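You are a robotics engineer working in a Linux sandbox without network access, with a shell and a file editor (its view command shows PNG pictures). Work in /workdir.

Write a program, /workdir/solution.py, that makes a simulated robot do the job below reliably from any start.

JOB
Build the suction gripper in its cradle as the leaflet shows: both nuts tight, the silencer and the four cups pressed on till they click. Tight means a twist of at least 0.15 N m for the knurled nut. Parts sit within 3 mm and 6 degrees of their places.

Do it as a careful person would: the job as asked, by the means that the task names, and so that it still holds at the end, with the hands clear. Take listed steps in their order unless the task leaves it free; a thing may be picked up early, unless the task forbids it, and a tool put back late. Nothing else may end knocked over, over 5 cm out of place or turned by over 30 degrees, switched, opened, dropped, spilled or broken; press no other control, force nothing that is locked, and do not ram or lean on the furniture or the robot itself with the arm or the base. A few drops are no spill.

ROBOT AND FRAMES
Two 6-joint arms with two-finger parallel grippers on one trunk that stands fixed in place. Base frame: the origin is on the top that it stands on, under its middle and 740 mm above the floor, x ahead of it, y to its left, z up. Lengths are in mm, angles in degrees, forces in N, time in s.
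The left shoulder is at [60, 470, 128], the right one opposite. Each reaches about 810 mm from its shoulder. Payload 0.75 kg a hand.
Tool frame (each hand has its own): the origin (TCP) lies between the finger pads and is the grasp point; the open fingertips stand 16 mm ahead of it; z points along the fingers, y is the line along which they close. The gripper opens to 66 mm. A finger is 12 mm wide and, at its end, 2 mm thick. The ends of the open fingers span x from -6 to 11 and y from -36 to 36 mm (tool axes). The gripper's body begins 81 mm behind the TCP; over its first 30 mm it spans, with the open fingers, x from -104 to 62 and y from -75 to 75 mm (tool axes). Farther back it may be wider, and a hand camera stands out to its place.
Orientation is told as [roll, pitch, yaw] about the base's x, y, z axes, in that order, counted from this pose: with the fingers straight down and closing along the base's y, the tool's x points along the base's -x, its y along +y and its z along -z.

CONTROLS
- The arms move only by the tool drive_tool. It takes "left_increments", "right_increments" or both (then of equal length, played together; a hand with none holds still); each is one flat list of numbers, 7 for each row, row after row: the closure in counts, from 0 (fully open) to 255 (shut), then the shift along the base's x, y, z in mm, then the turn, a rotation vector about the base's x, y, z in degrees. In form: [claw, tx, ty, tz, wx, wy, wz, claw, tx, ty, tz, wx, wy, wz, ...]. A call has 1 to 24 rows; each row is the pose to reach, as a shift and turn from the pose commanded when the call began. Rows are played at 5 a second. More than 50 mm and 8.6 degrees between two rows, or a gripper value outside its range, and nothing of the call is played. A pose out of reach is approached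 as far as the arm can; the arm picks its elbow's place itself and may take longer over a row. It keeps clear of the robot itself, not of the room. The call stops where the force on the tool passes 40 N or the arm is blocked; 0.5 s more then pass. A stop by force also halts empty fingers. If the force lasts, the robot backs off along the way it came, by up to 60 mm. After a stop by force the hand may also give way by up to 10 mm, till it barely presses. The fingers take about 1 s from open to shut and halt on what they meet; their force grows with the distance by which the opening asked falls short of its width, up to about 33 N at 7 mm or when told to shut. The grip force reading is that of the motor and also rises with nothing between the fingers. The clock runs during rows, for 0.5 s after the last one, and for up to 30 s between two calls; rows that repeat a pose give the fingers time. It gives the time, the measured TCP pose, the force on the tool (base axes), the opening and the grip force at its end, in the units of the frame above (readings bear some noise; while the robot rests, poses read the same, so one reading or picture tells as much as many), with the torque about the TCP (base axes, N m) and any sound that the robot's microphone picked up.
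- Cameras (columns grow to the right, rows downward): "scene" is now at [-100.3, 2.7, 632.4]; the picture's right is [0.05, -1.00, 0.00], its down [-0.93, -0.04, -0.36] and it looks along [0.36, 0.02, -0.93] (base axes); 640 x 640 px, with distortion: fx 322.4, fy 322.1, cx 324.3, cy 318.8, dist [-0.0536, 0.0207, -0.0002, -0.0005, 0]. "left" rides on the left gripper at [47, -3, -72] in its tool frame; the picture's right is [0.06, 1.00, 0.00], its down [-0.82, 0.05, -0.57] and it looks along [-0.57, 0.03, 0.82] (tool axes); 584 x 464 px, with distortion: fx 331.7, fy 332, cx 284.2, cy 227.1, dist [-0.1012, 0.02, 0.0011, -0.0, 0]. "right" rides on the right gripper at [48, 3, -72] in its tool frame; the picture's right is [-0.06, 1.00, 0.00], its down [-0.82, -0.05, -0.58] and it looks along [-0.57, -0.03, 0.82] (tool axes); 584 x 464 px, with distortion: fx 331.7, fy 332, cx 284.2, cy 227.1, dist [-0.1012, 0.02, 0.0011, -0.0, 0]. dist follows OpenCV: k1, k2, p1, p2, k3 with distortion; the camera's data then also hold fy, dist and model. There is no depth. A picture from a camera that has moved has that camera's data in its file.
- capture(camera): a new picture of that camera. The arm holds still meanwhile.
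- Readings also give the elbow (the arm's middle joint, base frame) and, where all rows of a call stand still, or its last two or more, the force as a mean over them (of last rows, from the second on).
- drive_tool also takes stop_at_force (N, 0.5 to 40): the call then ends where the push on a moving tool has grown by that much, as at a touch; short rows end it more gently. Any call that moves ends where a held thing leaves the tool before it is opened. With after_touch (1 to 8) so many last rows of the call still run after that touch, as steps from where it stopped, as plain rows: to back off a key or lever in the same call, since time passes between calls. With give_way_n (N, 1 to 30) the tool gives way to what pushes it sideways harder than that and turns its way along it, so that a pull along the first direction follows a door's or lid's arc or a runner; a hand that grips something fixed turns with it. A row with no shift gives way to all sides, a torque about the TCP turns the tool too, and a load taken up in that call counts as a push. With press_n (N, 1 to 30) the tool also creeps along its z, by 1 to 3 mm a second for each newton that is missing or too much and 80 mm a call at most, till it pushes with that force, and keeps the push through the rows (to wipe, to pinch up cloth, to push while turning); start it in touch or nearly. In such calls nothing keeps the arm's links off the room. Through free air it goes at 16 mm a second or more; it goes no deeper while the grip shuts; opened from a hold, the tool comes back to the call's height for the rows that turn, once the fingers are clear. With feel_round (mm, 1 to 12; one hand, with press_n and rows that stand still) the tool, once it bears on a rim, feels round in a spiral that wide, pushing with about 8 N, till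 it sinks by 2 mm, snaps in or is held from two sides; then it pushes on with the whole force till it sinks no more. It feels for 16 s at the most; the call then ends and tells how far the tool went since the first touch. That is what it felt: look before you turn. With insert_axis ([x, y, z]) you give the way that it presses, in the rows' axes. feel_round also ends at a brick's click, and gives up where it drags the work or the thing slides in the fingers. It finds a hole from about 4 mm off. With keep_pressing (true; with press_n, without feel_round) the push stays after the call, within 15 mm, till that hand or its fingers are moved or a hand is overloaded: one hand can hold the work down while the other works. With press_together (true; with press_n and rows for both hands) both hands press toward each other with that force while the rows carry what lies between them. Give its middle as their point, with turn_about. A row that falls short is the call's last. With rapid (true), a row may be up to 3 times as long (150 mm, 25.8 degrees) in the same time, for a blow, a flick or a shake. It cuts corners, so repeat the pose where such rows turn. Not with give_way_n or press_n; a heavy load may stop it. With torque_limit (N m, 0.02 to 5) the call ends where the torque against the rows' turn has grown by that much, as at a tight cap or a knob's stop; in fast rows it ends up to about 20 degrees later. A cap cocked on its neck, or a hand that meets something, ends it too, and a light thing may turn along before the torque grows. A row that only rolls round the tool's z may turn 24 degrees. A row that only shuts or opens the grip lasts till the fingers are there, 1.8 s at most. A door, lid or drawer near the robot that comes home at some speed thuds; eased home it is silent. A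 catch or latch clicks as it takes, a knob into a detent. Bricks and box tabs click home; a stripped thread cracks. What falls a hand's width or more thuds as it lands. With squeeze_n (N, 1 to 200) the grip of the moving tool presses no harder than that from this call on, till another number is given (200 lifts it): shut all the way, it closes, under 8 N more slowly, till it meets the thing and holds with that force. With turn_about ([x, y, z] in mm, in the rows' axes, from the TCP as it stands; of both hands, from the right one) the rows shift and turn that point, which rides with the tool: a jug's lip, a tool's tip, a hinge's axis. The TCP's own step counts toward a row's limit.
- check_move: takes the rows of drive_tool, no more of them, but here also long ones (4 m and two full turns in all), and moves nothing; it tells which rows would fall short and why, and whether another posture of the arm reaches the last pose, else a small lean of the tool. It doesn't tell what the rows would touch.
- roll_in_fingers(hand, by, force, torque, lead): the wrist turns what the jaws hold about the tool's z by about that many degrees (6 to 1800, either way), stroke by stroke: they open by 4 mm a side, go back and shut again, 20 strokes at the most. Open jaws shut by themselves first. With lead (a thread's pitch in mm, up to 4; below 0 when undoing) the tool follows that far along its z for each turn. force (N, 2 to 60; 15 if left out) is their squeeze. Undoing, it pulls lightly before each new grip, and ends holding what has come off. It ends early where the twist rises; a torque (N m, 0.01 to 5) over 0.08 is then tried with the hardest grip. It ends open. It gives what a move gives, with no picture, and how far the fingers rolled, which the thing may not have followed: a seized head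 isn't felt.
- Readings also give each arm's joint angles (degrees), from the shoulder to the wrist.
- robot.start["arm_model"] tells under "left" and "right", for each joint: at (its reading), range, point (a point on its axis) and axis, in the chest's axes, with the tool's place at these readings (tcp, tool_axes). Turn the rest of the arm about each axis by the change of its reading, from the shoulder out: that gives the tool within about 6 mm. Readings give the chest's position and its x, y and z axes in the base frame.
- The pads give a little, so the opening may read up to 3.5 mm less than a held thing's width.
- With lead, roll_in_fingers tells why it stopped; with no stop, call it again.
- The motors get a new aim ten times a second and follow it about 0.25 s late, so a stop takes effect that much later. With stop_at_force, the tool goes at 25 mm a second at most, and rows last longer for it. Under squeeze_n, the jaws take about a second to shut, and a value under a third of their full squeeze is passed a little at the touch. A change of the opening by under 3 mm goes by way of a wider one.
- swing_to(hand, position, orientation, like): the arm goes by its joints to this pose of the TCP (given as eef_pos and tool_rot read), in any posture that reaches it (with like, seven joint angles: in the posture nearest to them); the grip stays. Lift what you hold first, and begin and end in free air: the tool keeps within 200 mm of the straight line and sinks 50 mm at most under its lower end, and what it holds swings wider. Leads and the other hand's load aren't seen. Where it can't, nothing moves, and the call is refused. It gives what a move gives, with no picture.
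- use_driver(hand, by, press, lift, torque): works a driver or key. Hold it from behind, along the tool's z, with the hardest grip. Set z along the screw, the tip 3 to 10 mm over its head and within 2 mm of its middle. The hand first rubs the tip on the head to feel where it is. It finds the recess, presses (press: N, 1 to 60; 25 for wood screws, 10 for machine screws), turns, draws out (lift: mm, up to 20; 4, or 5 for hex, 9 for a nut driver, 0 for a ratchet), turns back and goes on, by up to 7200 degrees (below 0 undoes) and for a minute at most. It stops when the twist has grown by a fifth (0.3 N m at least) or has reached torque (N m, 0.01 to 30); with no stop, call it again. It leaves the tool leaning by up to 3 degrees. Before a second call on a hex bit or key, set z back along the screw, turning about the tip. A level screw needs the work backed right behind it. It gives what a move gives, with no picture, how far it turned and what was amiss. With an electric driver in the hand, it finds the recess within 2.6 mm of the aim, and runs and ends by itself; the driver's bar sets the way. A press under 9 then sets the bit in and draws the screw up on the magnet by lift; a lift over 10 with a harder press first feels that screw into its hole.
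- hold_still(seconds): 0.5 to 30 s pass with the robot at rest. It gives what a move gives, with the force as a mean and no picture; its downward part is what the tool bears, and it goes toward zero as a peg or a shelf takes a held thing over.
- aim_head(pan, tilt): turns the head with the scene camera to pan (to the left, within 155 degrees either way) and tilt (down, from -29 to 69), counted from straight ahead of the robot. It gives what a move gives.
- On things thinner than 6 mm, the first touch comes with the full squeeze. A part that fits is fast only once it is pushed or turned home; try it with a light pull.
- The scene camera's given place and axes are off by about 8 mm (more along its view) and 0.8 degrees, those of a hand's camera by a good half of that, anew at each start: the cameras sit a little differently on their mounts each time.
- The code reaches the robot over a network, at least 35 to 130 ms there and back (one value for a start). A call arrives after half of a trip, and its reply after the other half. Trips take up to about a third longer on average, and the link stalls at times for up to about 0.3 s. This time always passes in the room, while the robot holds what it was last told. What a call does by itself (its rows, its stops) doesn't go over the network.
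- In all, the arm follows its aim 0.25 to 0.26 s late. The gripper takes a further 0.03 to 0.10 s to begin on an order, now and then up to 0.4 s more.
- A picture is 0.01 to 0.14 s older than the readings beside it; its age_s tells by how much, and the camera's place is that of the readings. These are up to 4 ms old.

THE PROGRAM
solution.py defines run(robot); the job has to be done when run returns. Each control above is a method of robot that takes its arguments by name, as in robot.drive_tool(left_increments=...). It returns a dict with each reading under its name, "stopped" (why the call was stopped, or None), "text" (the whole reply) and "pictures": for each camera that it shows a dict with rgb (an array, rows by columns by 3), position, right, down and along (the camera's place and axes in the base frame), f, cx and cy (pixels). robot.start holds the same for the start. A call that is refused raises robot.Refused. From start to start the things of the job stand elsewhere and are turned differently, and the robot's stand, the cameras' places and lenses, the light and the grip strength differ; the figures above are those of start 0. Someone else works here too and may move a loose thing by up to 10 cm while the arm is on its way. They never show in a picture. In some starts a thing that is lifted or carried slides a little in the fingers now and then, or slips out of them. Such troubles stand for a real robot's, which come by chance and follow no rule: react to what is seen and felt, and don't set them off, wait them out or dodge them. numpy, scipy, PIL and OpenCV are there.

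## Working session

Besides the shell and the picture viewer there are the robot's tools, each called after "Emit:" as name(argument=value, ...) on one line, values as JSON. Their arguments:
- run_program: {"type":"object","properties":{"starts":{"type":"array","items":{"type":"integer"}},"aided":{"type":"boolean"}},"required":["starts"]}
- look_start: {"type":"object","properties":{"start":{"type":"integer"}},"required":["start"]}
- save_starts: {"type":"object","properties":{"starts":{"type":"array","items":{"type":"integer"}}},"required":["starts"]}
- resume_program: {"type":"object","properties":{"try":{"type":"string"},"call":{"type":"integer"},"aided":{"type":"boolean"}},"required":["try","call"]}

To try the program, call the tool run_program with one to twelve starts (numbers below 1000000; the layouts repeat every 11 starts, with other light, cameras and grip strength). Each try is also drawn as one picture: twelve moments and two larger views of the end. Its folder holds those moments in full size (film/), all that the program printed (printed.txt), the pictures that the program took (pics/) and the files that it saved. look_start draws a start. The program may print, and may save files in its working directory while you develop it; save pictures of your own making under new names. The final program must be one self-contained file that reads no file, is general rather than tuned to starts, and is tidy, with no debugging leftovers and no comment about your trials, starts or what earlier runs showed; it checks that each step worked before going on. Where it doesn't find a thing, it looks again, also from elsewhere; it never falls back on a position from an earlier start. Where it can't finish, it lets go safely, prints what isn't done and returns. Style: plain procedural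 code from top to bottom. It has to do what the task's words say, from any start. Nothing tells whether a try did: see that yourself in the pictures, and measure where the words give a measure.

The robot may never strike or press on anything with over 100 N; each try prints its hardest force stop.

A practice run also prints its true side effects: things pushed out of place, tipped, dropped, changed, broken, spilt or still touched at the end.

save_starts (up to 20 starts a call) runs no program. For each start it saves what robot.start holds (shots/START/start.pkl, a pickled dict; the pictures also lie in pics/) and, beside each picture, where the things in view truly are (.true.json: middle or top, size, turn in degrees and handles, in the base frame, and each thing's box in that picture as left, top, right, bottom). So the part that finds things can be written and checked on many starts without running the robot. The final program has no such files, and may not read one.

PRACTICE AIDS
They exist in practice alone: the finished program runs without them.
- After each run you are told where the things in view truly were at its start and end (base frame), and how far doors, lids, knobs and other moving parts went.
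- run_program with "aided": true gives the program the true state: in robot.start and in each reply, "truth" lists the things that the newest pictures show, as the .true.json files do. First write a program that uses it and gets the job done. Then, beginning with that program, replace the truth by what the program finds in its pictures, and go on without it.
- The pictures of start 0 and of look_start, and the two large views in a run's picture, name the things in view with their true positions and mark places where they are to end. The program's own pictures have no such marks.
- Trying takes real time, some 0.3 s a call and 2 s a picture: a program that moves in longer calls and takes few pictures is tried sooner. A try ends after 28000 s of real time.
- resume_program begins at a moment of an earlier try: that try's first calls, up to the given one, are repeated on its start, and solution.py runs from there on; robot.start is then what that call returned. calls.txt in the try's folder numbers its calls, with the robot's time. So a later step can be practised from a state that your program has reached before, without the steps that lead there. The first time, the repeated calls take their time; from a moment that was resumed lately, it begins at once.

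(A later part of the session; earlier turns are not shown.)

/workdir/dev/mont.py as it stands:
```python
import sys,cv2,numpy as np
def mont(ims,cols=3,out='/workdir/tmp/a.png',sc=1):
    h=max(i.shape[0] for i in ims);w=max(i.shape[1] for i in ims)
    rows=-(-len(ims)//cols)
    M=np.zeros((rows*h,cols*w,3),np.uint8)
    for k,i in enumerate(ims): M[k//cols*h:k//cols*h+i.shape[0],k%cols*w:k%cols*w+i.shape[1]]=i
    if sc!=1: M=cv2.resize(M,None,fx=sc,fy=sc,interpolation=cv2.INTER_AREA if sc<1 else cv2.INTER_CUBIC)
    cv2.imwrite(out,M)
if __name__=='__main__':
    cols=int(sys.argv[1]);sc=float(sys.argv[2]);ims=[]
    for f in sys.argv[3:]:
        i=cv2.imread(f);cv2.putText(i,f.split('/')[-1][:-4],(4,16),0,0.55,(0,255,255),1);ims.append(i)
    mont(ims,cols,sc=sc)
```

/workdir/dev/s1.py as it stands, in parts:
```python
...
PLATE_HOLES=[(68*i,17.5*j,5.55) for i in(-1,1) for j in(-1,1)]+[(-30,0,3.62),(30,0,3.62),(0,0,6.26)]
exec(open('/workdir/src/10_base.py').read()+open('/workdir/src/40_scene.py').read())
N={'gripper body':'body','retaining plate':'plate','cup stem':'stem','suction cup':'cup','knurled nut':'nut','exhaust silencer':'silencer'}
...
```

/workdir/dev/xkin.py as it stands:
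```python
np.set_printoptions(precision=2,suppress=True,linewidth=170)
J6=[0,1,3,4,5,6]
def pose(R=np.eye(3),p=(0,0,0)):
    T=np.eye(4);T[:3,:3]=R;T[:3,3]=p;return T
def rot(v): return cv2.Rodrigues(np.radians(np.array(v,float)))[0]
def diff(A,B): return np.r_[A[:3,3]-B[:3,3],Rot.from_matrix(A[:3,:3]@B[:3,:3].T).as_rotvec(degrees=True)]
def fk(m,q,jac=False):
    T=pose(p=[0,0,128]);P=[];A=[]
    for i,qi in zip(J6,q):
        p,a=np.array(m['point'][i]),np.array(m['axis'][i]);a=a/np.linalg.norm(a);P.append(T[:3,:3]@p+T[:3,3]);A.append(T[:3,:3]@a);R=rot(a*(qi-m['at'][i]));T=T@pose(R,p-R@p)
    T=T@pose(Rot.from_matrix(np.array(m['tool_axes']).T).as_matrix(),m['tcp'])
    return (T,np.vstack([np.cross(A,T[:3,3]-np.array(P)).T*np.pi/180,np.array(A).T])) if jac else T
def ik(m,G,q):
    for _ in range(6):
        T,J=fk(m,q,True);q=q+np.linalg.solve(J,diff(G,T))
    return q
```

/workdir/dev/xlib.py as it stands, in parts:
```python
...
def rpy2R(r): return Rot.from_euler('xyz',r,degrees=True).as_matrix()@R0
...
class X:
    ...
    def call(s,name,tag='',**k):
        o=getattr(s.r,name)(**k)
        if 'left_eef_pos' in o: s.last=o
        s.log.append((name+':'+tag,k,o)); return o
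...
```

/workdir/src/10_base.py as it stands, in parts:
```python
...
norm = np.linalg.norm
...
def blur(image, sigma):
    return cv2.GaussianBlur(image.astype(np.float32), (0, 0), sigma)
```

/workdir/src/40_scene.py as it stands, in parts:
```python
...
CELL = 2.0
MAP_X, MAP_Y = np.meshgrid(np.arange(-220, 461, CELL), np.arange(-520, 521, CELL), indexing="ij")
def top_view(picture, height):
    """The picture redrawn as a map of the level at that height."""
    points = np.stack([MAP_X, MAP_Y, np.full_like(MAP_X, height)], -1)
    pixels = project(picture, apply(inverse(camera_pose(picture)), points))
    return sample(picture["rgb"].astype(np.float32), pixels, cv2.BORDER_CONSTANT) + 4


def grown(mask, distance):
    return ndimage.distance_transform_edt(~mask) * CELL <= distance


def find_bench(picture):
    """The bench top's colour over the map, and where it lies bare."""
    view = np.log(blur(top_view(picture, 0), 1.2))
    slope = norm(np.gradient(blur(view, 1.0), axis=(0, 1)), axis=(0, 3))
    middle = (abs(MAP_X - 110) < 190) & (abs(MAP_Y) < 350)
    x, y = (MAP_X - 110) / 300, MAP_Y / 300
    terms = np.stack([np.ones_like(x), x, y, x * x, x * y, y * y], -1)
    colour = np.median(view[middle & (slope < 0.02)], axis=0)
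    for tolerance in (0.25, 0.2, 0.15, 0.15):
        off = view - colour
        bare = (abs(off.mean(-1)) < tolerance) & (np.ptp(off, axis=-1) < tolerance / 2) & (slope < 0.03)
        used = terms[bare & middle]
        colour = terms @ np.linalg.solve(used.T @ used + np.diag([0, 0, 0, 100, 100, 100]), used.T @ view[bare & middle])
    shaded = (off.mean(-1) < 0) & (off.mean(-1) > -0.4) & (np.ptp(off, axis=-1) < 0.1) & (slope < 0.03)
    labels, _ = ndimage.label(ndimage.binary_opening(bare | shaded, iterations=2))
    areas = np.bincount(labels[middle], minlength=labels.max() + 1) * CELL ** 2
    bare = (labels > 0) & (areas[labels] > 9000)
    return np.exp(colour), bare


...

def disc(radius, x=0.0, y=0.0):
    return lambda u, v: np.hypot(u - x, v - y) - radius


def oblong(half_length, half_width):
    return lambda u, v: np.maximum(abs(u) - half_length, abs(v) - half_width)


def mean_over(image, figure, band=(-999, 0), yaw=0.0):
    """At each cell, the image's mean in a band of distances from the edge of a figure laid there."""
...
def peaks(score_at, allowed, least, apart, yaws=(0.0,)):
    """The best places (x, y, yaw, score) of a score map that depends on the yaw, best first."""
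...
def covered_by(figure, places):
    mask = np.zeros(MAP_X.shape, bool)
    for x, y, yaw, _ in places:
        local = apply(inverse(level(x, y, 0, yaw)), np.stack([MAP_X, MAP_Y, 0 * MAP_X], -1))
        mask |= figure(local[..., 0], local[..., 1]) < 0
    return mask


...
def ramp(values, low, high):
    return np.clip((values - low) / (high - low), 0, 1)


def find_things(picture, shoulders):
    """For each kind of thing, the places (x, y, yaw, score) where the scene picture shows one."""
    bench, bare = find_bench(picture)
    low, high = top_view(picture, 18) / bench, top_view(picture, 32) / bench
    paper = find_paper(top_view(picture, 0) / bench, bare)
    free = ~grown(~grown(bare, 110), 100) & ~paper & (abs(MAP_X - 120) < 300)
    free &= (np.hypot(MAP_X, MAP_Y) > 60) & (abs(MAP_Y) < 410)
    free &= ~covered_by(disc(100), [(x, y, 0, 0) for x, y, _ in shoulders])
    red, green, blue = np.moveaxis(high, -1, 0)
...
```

View /workdir/tmp/a.png

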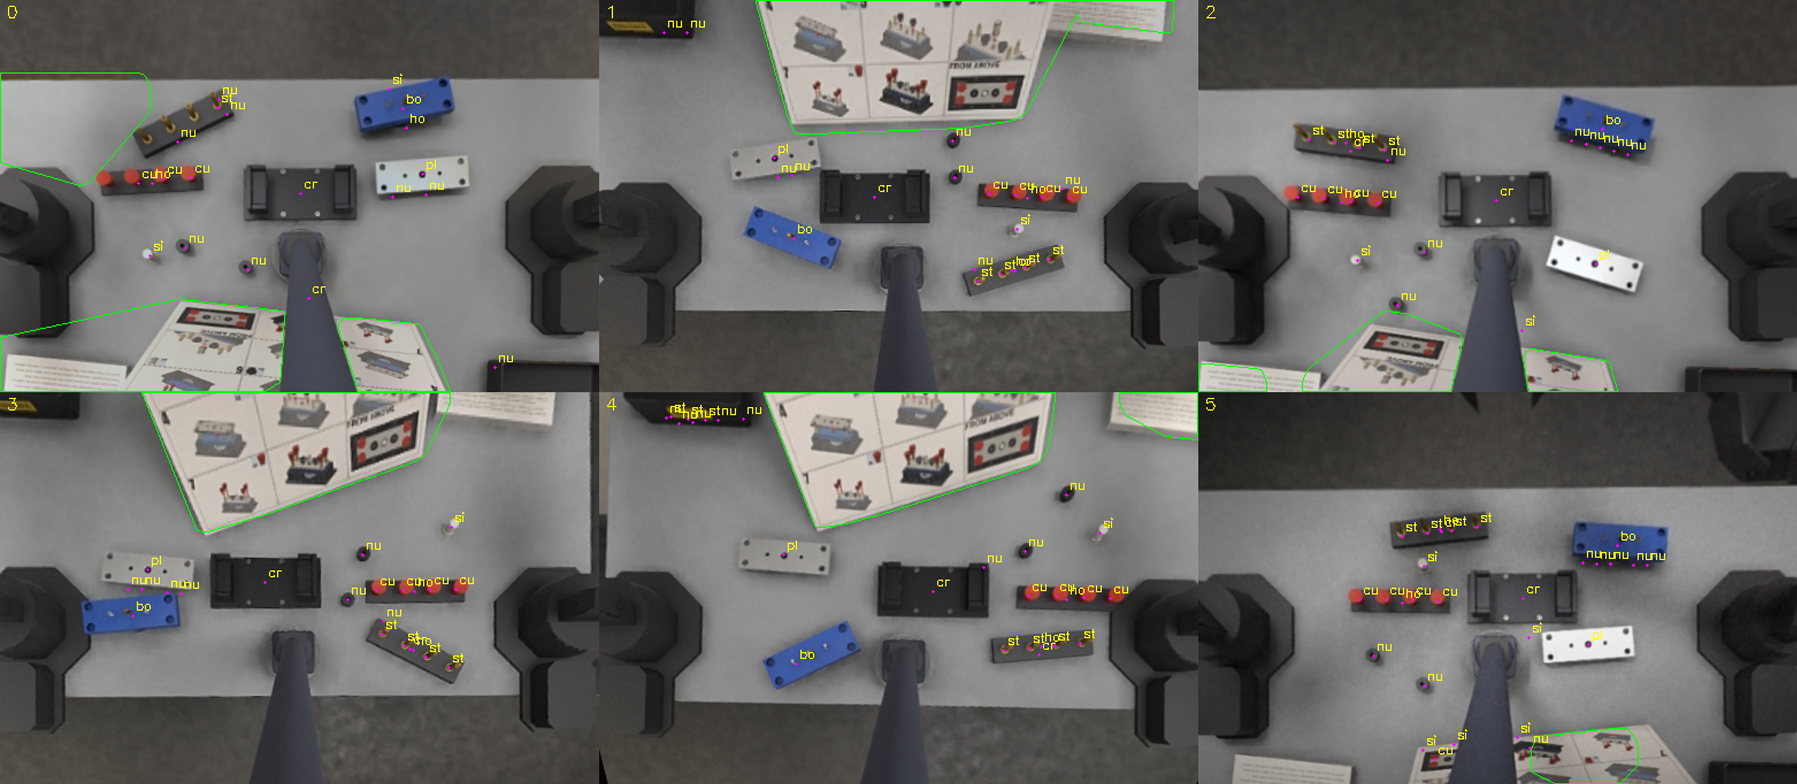

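```bash
cd /workdir; python3 - <<'EOF'
s=open('src/40_scene.py').read()
a=s.index('def find_bench');b=s.index('def disc(')
s=s[:a]+'''def hull(mask):
    filled = np.zeros(mask.shape, np.uint8)
    if mask.any():
        cv2.fillConvexPoly(filled, cv2.convexHull(cv2.findNonZero(mask.astype(np.uint8))), 1)
    return filled > 0


def find_bench(picture):
    """The bench top's colour over the map, its extent, and the printed paper on it, whose drawings look like parts."""
    view = np.log(blur(top_view(picture, 0), 1.2))
    slope = norm(np.gradient(blur(view, 1.0), axis=(0, 1)), axis=(0, 3))
    middle = (abs(MAP_X - 110) < 190) & (abs(MAP_Y) < 350)
    x, y = (MAP_X - 110) / 300, MAP_Y / 300
    terms = np.stack([np.ones_like(x), x, y, x * x, x * y, y * y], -1)
    colour = np.median(view[middle & (slope < 0.02)], axis=0)
    for tolerance in (0.25, 0.2, 0.15, 0.15):
        off = view - colour
        plain = (abs(off.mean(-1)) < tolerance) & (np.ptp(off, axis=-1) < tolerance / 2) & (slope < 0.03) & middle
        colour = terms @ np.linalg.solve(terms[plain].T @ terms[plain] + np.diag([0, 0, 0, 100, 100, 100]),
                                         terms[plain].T @ view[plain])
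    smooth = (abs(off.mean(-1)) < 0.4) & (np.ptp(off, axis=-1) < 0.12) & (slope < 0.025)
    labels, count = ndimage.label(ndimage.binary_opening(smooth, iterations=3))
    bare = (labels > 0) & (np.bincount(labels[plain], minlength=count + 1)[labels] * CELL ** 2 > 9000)

    pale = (off.min(-1) > -0.12) & ~grown(bare, 5)
    sheets = ndimage.binary_fill_holes(~grown(~grown(pale, 20), 20) & ~bare)
    labels, count = ndimage.label(grown(~grown(~sheets, 48), 48))
    paper = np.zeros_like(bare)
    for label in range(1, count + 1):
        inner = ~grown(labels != label, 10)
        if (slope[inner] > 0.05).mean() > 0.15 and (inner[0].any() or inner[-1].any() or inner.sum() * CELL ** 2 > 40000):
            paper |= hull(grown(labels == label, 25) & sheets)
    return np.exp(colour), hull(bare), paper


'''+s[b:]
a=s.index('def find_things')
s=s[:a]+'''def spots(image, inner, outer, full):
    """How clearly the image is higher on a ring about each cell than on a wider one, on all sides."""
    drops = []
    for angle in np.radians(np.arange(0, 360, 22.5)):
        near, far = (ndimage.shift(image, np.array([np.cos(angle), np.sin(angle)]) * radius / CELL, order=1)
                     for radius in (inner, outer))
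        drops.append(np.clip((near - far) / full, -0.3, 1))
    return np.sort(drops, axis=0)[:10].mean(0)


def find_things(picture, shoulders):
    """For each kind of thing, the places (x, y, yaw, score) where the scene picture shows one."""
    colour, bench, paper = find_bench(picture)
    low, high = top_view(picture, 18) / colour, top_view(picture, 32) / colour
    free = grown(bench, 15) & ~paper & (abs(MAP_X - 120) < 270) & (abs(MAP_Y) < 410)
    free &= ~covered_by(disc(60), [(0, 0, 0, 0)]) & ~covered_by(disc(100), [(x, y, 0, 0) for x, y, _ in shoulders])
    red, green, blue = np.moveaxis(high, -1, 0)
    blueness = ramp((blue - red) / (blue + red), 0.1, 0.25)
    redness = ramp((red - green) / (red + green), 0.15, 0.3)
    brass = ramp(np.minimum(red, green) - blue, 0.05, 0.2) * (1 - redness)
    shade = np.log(blur(low.max(-1), 0.7))
    dark = ramp(shade, -0.1, -0.5)
    dark_side = ramp(blur(shade, 4) - shade, -0.08, 0.08)
    yaws = np.arange(0, 180, 4.0)
    found = {}

    def stands_out(image, figure, inside=(-999, 0)):
        return lambda yaw: mean_over(image, figure, inside, yaw) - mean_over(image, figure, (2, 11), yaw)

    found["body"] = peaks(stands_out(blueness, oblong(81, 28)), free, 0.5, 100, yaws)[:1]
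    cradle, black = oblong(97, 45), dark - 3 * (blueness + redness + brass)
    found["cradle"] = peaks(lambda yaw: stands_out(dark_side, cradle, (-10, -2))(yaw) + mean_over(black, cradle, yaw=yaw) - 1,
                            free, 0.25, 100, yaws)[:2]
    free &= ~covered_by(oblong(84, 32), found["body"]) & ~covered_by(cradle, found["cradle"][:1])

    filled = cv2.morphologyEx(low.mean(-1), cv2.MORPH_CLOSE, cv2.getStructuringElement(cv2.MORPH_ELLIPSE, (11, 11)))
    pits = ramp(1 - low.mean(-1) / filled, 0.05, 0.3)
    metal = ramp(filled, 0.6, 0.8) * ramp(np.ptp(low, axis=-1) / filled, 0.35, 0.2)

    def holes(u, v):
        return np.min([disc(radius - 1, x, y)(u, v) for x, y, radius in PLATE_HOLES], axis=0)

    def face(u, v):
        return np.maximum(oblong(77, 24)(u, v), 5 - holes(u, v))

    found["plate"] = peaks(lambda yaw: mean_over(pits, holes, yaw=yaw) + mean_over(metal - pits, face, yaw=yaw) - 1,
                           free, 0.5, 100, np.arange(0, 180, 3.0))[:1]
    free &= ~covered_by(oblong(83, 30), found["plate"])

    found["cup"] = peaks(lambda _: spots(redness, 7, 20, 1), free, 0.45, 22)
    found["stem"] = peaks(lambda _: spots(blur(brass, 2), 2, 23, 0.6), free & ~covered_by(disc(17), found["cup"]), 0.25, 30)
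    found["holder"] = peaks(stands_out(np.maximum(dark, np.maximum(redness, brass)), oblong(88, 22)),
                            free & ~covered_by(oblong(100, 50), found["body"]), 0.45, 60, yaws)[:2]
    free &= ~covered_by(oblong(88, 20), found["holder"]) & ~covered_by(disc(20), found["cup"] + found["stem"])
    found["nut"] = peaks(lambda _: spots(-shade, 8, 19, 0.45), free, 0.3, 24)
    light = np.maximum(np.log(blur(high.min(-1), 0.7)), -0.08)
    found["silencer"] = peaks(lambda _: spots(light, 4, 15, 0.3), free, 0.15, 24)
    return found, paper


'''
open('src/40_scene.py','w').write(s)
EOF
cd dev; (python3 s1.py "range(16,31)" > ../tmp/o2.txt & python3 s1.py "range(16)"; wait; cat ../tmp/o2.txt)
```

```text
 0 nut 0.99/0.76 e13  cr [(122.0, -6.0, 92.0, 0.61)] [0.3] [0.76, 0.56]
 2 nut 0.92/0.83 e6  cr [(112.0, 0.0, 92.0, 0.64)] [] [0.69, 0.62]
 4 nut 1.00/0.69 e31  cr [(114.0, -60.0, 88.0, 0.86)] [] [0.87, 0.67]
 5 nut 0.98/0.71 e10  cr [(102.0, -42.0, 88.0, 0.55)] [] [0.75, 0.52]
 6 nut 0.94/0.66 e4 sil MISS0 0.00/0.48 e0  cr [(112.0, 2.0, 88.0, 0.62)] [] [0.8, 0.6]
 9 nut 0.98/0.79 e14 sil 1.00/0.71 e15  cr [(122.0, -12.0, 92.0, 0.63)] [] [0.8, 0.64]
11 nut 0.94/0.64 e10  cr [(112.0, 0.0, 92.0, 0.6)] [0.27] [0.74, 0.59]
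13 ste MISS5 0.39/0.49 e26 nut 0.94/0.78 e9  cr [(116.0, 4.0, 92.0, 0.61)] [0.25] [0.71, 0.52]
16 nut 0.98/0.80 e14  cr [(114.0, -32.0, 92.0, 0.49)] [0.26] [0.76, 0.51]
17 nut 0.94/0.79 e15  cr [(102.0, -8.0, 88.0, 0.65)] [] [0.73, 0.59]
20 nut 0.89/0.79 e17  cr [(98.0, 6.0, 88.0, 0.61)] [] [0.72, 0.66]
21 nut 1.00/0.62 e24  cr [(118.0, 52.0, 92.0, 0.84)] [] [0.86, 0.83]
22 nut 0.93/0.76 e8  cr [(122.0, -4.0, 92.0, 0.59)] [0.31] [0.79, 0.61]
24 nut 0.92/0.81 e6  cr [(108.0, 8.0, 92.0, 0.56)] [] [0.63, 0.63]
27 nut 0.99/0.80 e10  cr [(116.0, -48.0, 92.0, 0.61)] [] [0.82, 0.55]
28 nut 0.94/0.75 e9  cr [(104.0, 0.0, 88.0, 0.61)] [0.29] [0.81, 0.62]
```

```bash
cd /workdir; python3 - <<'EOF'
s=open('src/40_scene.py').read()
s=s.replace('''    free &= ~covered_by(oblong(88, 20), found["holder"]) & ~covered_by(disc(20), found["cup"] + found["stem"])
    found["nut"] = peaks(lambda _: spots(-shade, 8, 19, 0.45), free, 0.3, 24)
''','''    free &= ~covered_by(disc(20), found["cup"] + found["stem"][:4]) & ~covered_by(disc(52), found["body"])
    found["nut"] = peaks(lambda _: spots(-shade, 8, 19, 0.45), free & ~covered_by(oblong(88, 20), found["holder"]), 0.45, 24)
''')
open('src/40_scene.py','w').write(s)
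EOF
cat dev/xlib.py dev/xkin.py > solution.py; cat >> solution.py <<'EOF'
def run(robot):
    x=X(robot);data={};rng=np.random.default_rng(0)
    H=(('left',1),('right',-1))
    try:
        M={h:robot.start['arm_model'][h] for h,_ in H}
        getq=lambda h:ik(M[h],pose(*x.pose(h)[::-1]),np.array(x.last[h+'_joint angles'])[J6])
        c={h:getq(h) for h,_ in H}
        def play(fn):
            k={}
            for h,_ in H:
                A=fn(h);k[h+'_increments']=[float(v) for a in A for v in [0,*diff(fk(M[h],a),fk(M[h],c[h]))]];c[h]=A[-1]
            return x.call('drive_tool',**k)
        D=np.array([.13,.72,.38,.15,.17,.15])
        def dither():
            play(lambda h:[c[h]+(D+.25)*a*(-1)**i for i,a in enumerate(np.linspace(1.4,0,12)) for _ in(0,1)])
            for h,_ in H: print('dither',h,c[h]-getq(h),x.last[h+'_eef_pos'],x.last[h+'_tool_rot'],x.last[h+'_wrist_force'])
        dither();dither()
        c={h:getq(h) for h,_ in H}
        for G in ([150,250,130],[330,110,110]):
            g={h:ik(M[h],pose(rpy2R([0,0,-50*s]),np.array(G)*[1,s,1]),c[h]+[50,0,0,0,0,0]) for h,s in H}
            play(lambda h:[c[h]+(g[h]-c[h])*t for t in np.linspace(0,1,20)[1:]])
            dither()
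        c={h:getq(h) for h,_ in H}
        for mode in 'ABCD':
            for it in range(22):
                q={h:getq(h) for h,_ in H};t={h:q[h]+rng.uniform(-.35,.35,6) for h,_ in H}
                def fn(h):
                    s=np.sign(t[h]-q[h])
                    if mode=='A': return [t[h]+s*D]*3+[t[h]]
                    if mode=='B': return [t[h]-s*(D+.6)]*2+[t[h]+s*D]*3+[t[h]]
                    if mode=='C': return [t[h]+s*(D+.25)*a*(-1)**i for i,a in enumerate(np.linspace(1.1,0,7)) for _ in(0,1)]
                    if mode=='D': return [t[h]+s*(D+.25)*a*(-1)**i for i,a in enumerate(np.linspace(2.,0,16))]
                play(fn)
                for h,_ in H: data.setdefault((mode,h),[]).append([t[h]-q[h],getq(h)-t[h]])
            for h,_ in H:
                R=np.array(data[mode,h]);print(mode,h,'mean',R[:,1].mean(0),'along',(R[:,1]*np.sign(R[:,0])).mean(0),'sd',R[:,1].std(0))
    finally: pickle.dump(data,open('data.pkl','wb'))
EOF
```

```text
(no output)
```

Emit:
run_program(starts=[0], aided=true)

```text
start 0: the program crashed; ended at 214 s after 83 calls; force stops 0; side effects: none; picture: runs/008_start0/film.png
truly, at the start (base frame, mm): gripper body middle [256.0, -176.0, 27.0], turned 102.0 degrees; retaining plate middle [143.0, -211.0, 19.0], turned 94.0 degrees; cup stem middle [266.0, 143.0, 30.0], turned 116.0 degrees; cup stem middle [246.0, 184.0, 30.0], turned 116.0 degrees; cup stem middle [227.0, 224.0, 30.0], turned 116.0 degrees; cup stem middle [208.0, 265.0, 30.0], turned 116.0 degrees; suction cup middle [143.0, 191.0, 20.0], turned 93.0 degrees; suction cup middle [141.0, 239.0, 20.0], turned 93.0 degrees; suction cup middle [138.0, 287.0, 20.0], turned 93.0 degrees; suction cup middle [135.0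, 334.0, 20.0], turned 93.0 degrees; knurled nut middle [-15.0, 96.0, 10.0], turned 123.0 degrees; knurled nut middle [22.0, 206.0, 10.0], turned 111.0 degrees; exhaust silencer middle [7.0, 263.0, 15.0], turned 98.0 degrees; cup holder middle [139.0, 263.0, 7.0], turned 93.0 degrees; stem holder middle [237.0, 204.0, 8.0], turned 116.0 degrees; plate rest middle [143.0, -211.0, 8.0], turned -176.0 degrees
truly, at the end (base frame, mm): gripper body middle [256.0, -176.0, 27.0], turned 102.0 degrees; retaining plate middle [143.0, -211.0, 19.0], turned 94.0 degrees; cup stem middle [266.0, 143.0, 30.0], turned 116.0 degrees; cup stem middle [246.0, 184.0, 30.0], turned 116.0 degrees; cup stem middle [227.0, 224.0, 30.0], turned 116.0 degrees; cup stem middle [208.0, 265.0, 30.0], turned 116.0 degrees; suction cup middle [143.0, 191.0, 20.0], turned 93.0 degrees; suction cup middle [141.0, 239.0, 20.0], turned 93.0 degrees; suction cup middle [138.0, 287.0, 20.0], turned 93.0 degrees; suction cup middle [135.0, 334.0, 20.0], turned 93.0 degrees; knurled nut middle [-15.0, 96.0, 10.0], turned 123.0 degrees; knurled nut middle [22.0, 206.0, 10.0], turned 111.0 degrees; exhaust silencer middle [7.0, 263.0, 15.0], turned 98.0 degrees; plate rest middle [143.0, -211.0, 8.0], turned -176.0 degrees; stem holder middle [237.0, 204.0, 8.0], turned 116.0 degrees; cup holder middle [139.0, 263.0, 7.0], turned 93.0 degrees
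dither left [ 0.09 -0.1   0.02 -0.16 -0.07 -0.04] [271.7, 399.2, 288.5] [0.2, 0.7, 0.1] [-0.3, -0.4, -2.0]
dither right [-0.1  -0.18 -0.06  0.   -0.05 -0.  ] [395.4, -468.5, 201.6] [0.1, 1.1, 0.3] [-0.6, -0.7, -2.8]
dither left [-0.28 -0.13 -0.08  0.03 -0.01 -0.28] [271.5, 398.4, 287.9] [0.4, 0.7, 0.0] [1.0, -0.1, 0.0]
dither right [ 0.07  0.03 -0.1   0.1  -0.14  0.17] [394.7, -469.9, 202.7] [0.0, 1.0, 0.3] [-0.7, -0.3, -1.3]
dither left [ 0.24  0.59 -0.29 -0.07 -0.17  0.17] [149.9, 252.3, 131.0] [-0.1, -0.1, -49.9] [-0.5, 2.0, -1.7]
dither right [-0.04  0.45 -0.05  0.27 -0.27 -0.23] [150.2, -251.4, 131.6] [-0.2, -0.2, 49.9] [0.9, 2.9, 0.7]
dither left [ 0.2  -0.39 -0.95 -0.26  0.45  0.17] [328.6, 113.0, 102.2] [-0.2, 0.9, -49.9] [0.0, 0.1, -2.5]
dither right [ 0.13 -0.4  -0.28 -0.12  0.39 -0.14] [330.4, -110.5, 105.4] [0.1, 0.3, 49.7] [-0.1, -1.4, -0.9]
A left mean [-0.05 -0.13 -0.09  0.04  0.01 -0.18] along [-0.   -0.05  0.02 -0.02  0.03  0.03] sd [0.07 0.1  0.13 0.08 0.14 0.13]
A right mean [ 0.05 -0.05  0.11 -0.03 -0.02 -0.08] along [-0.02 -0.07  0.04 -0.    0.07  0.02] sd [0.07 0.12 0.14 0.09 0.13 0.12]
B left mean [-0.12  0.05 -0.37  0.23  0.15 -0.32] along [-0.01 -0.02  0.02 -0.07  0.05 -0.02] sd [0.08 0.17 0.13 0.13 0.12 0.1 ]
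B right mean [ 0.01 -0.16  0.13 -0.02  0.04 -0.11] along [ 0.01 -0.18  0.06  0.05  0.06  0.04] sd [0.09 0.2  0.17 0.09 0.17 0.14]
C left mean [-0.19  0.2  -0.34  0.31  0.04 -0.15] along [ 0.01 -0.11 -0.14 -0.09  0.02  0.09] sd [0.05 0.08 0.14 0.08 0.14 0.11]
C right mean [-0.02 -0.18  0.05  0.03  0.11 -0.18] along [-0.02 -0.04 -0.01 -0.02 -0.03  0.12] sd [0.05 0.1  0.12 0.08 0.11 0.1 ]
Traceback (most recent call last):
  File "solution.py", line 74, in run
    play(fn)
    ~~~~^^^^
  File "solution.py", line 53, in play
    return x.call('drive_tool',**k)
           ~~~~~~^^^^^^^^^^^^^^^^^^
  File "solution.py", line 10, in call
    o=getattr(s.r,name)(**k)
Refused: row 2 steps farther than a row can; nothing moved
```

```bash
cd /workdir; sed -n '8,9p' runs/008_start0/calls.txt | cut -c1-500; cat dev/xlib.py dev/xkin.py > tmp/t.py; cat >> tmp/t.py <<'EOF'
d=pickle.load(open('runs/008_start0/data.pkl','rb'));st=pickle.load(open('shots/0/start.pkl','rb'))
for (mode,h),R in d.items():
    s=1 if h=='left' else -1;m=st['arm_model'][h]
    q=ik(m,pose(rpy2R([0,0,-50*s]),[330,110*s,110]),np.array([50,10,90,0,80,0.]));J=fk(m,q,True)[1]
    R=np.array(R);e=R[:,1]@(rot([0,0,53*s])@J[:3]).T
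    print(mode,h,e.mean(0),e.std(0),np.diff(e,axis=0).std(0)/1.414)
    if h=='left': print('   j4',R[::2,1,3],'j6',R[::2,1,5])
EOF
python3 tmp/t.py
```

```text
8 33.2 s drive_tool
9 34.6 s drive_tool
A left [0.45 0.23 1.45] [0.65 0.42 0.7 ] [0.6  0.4  0.67]
   j4 [ 0.   -0.01  0.19 -0.04 -0.11  0.05 -0.02  0.17  0.06  0.13  0.01] j6 [-0.12 -0.14 -0.51 -0.22 -0.14 -0.04 -0.2  -0.42 -0.2  -0.09 -0.02]
A right [-0.45  0.3  -0.18] [0.58 0.53 0.58] [0.49 0.44 0.58]
B left [1.28 0.18 1.49] [0.66 0.51 1.07] [0.6  0.44 0.9 ]
   j4 [0.38 0.12 0.37 0.11 0.45 0.12 0.21 0.22 0.32 0.32 0.29] j6 [-0.39 -0.33 -0.42 -0.47 -0.39 -0.28 -0.48 -0.33 -0.26 -0.2  -0.32]
B right [-0.72  0.03  0.63] [0.67 0.63 1.07] [0.69 0.56 1.04]
C left [1.47 0.47 0.18] [0.52 0.33 0.76] [0.54 0.33 0.7 ]
   j4 [0.37 0.27 0.12 0.32 0.26 0.34 0.34 0.29 0.26 0.34 0.44] j6 [-0.37 -0.15 -0.2  -0.12 -0.16 -0.09 -0.36 -0.13  0.11 -0.06 -0.06]
C right [-0.56 -0.09  1.12] [0.59 0.38 0.65] [0.65 0.39 0.47]
D left [ 1.82  0.44 -0.26] [0.53 0.46 0.64] [0.59 0.51 0.62]
   j4 [0.29 0.31 0.29 0.4  0.29] j6 [ 0.29  0.19  0.07 -0.04 -0.16]
D right [-0.26 -0.15  1.25] [0.33 0.51 0.64] [0.29 0.63 0.71]
```

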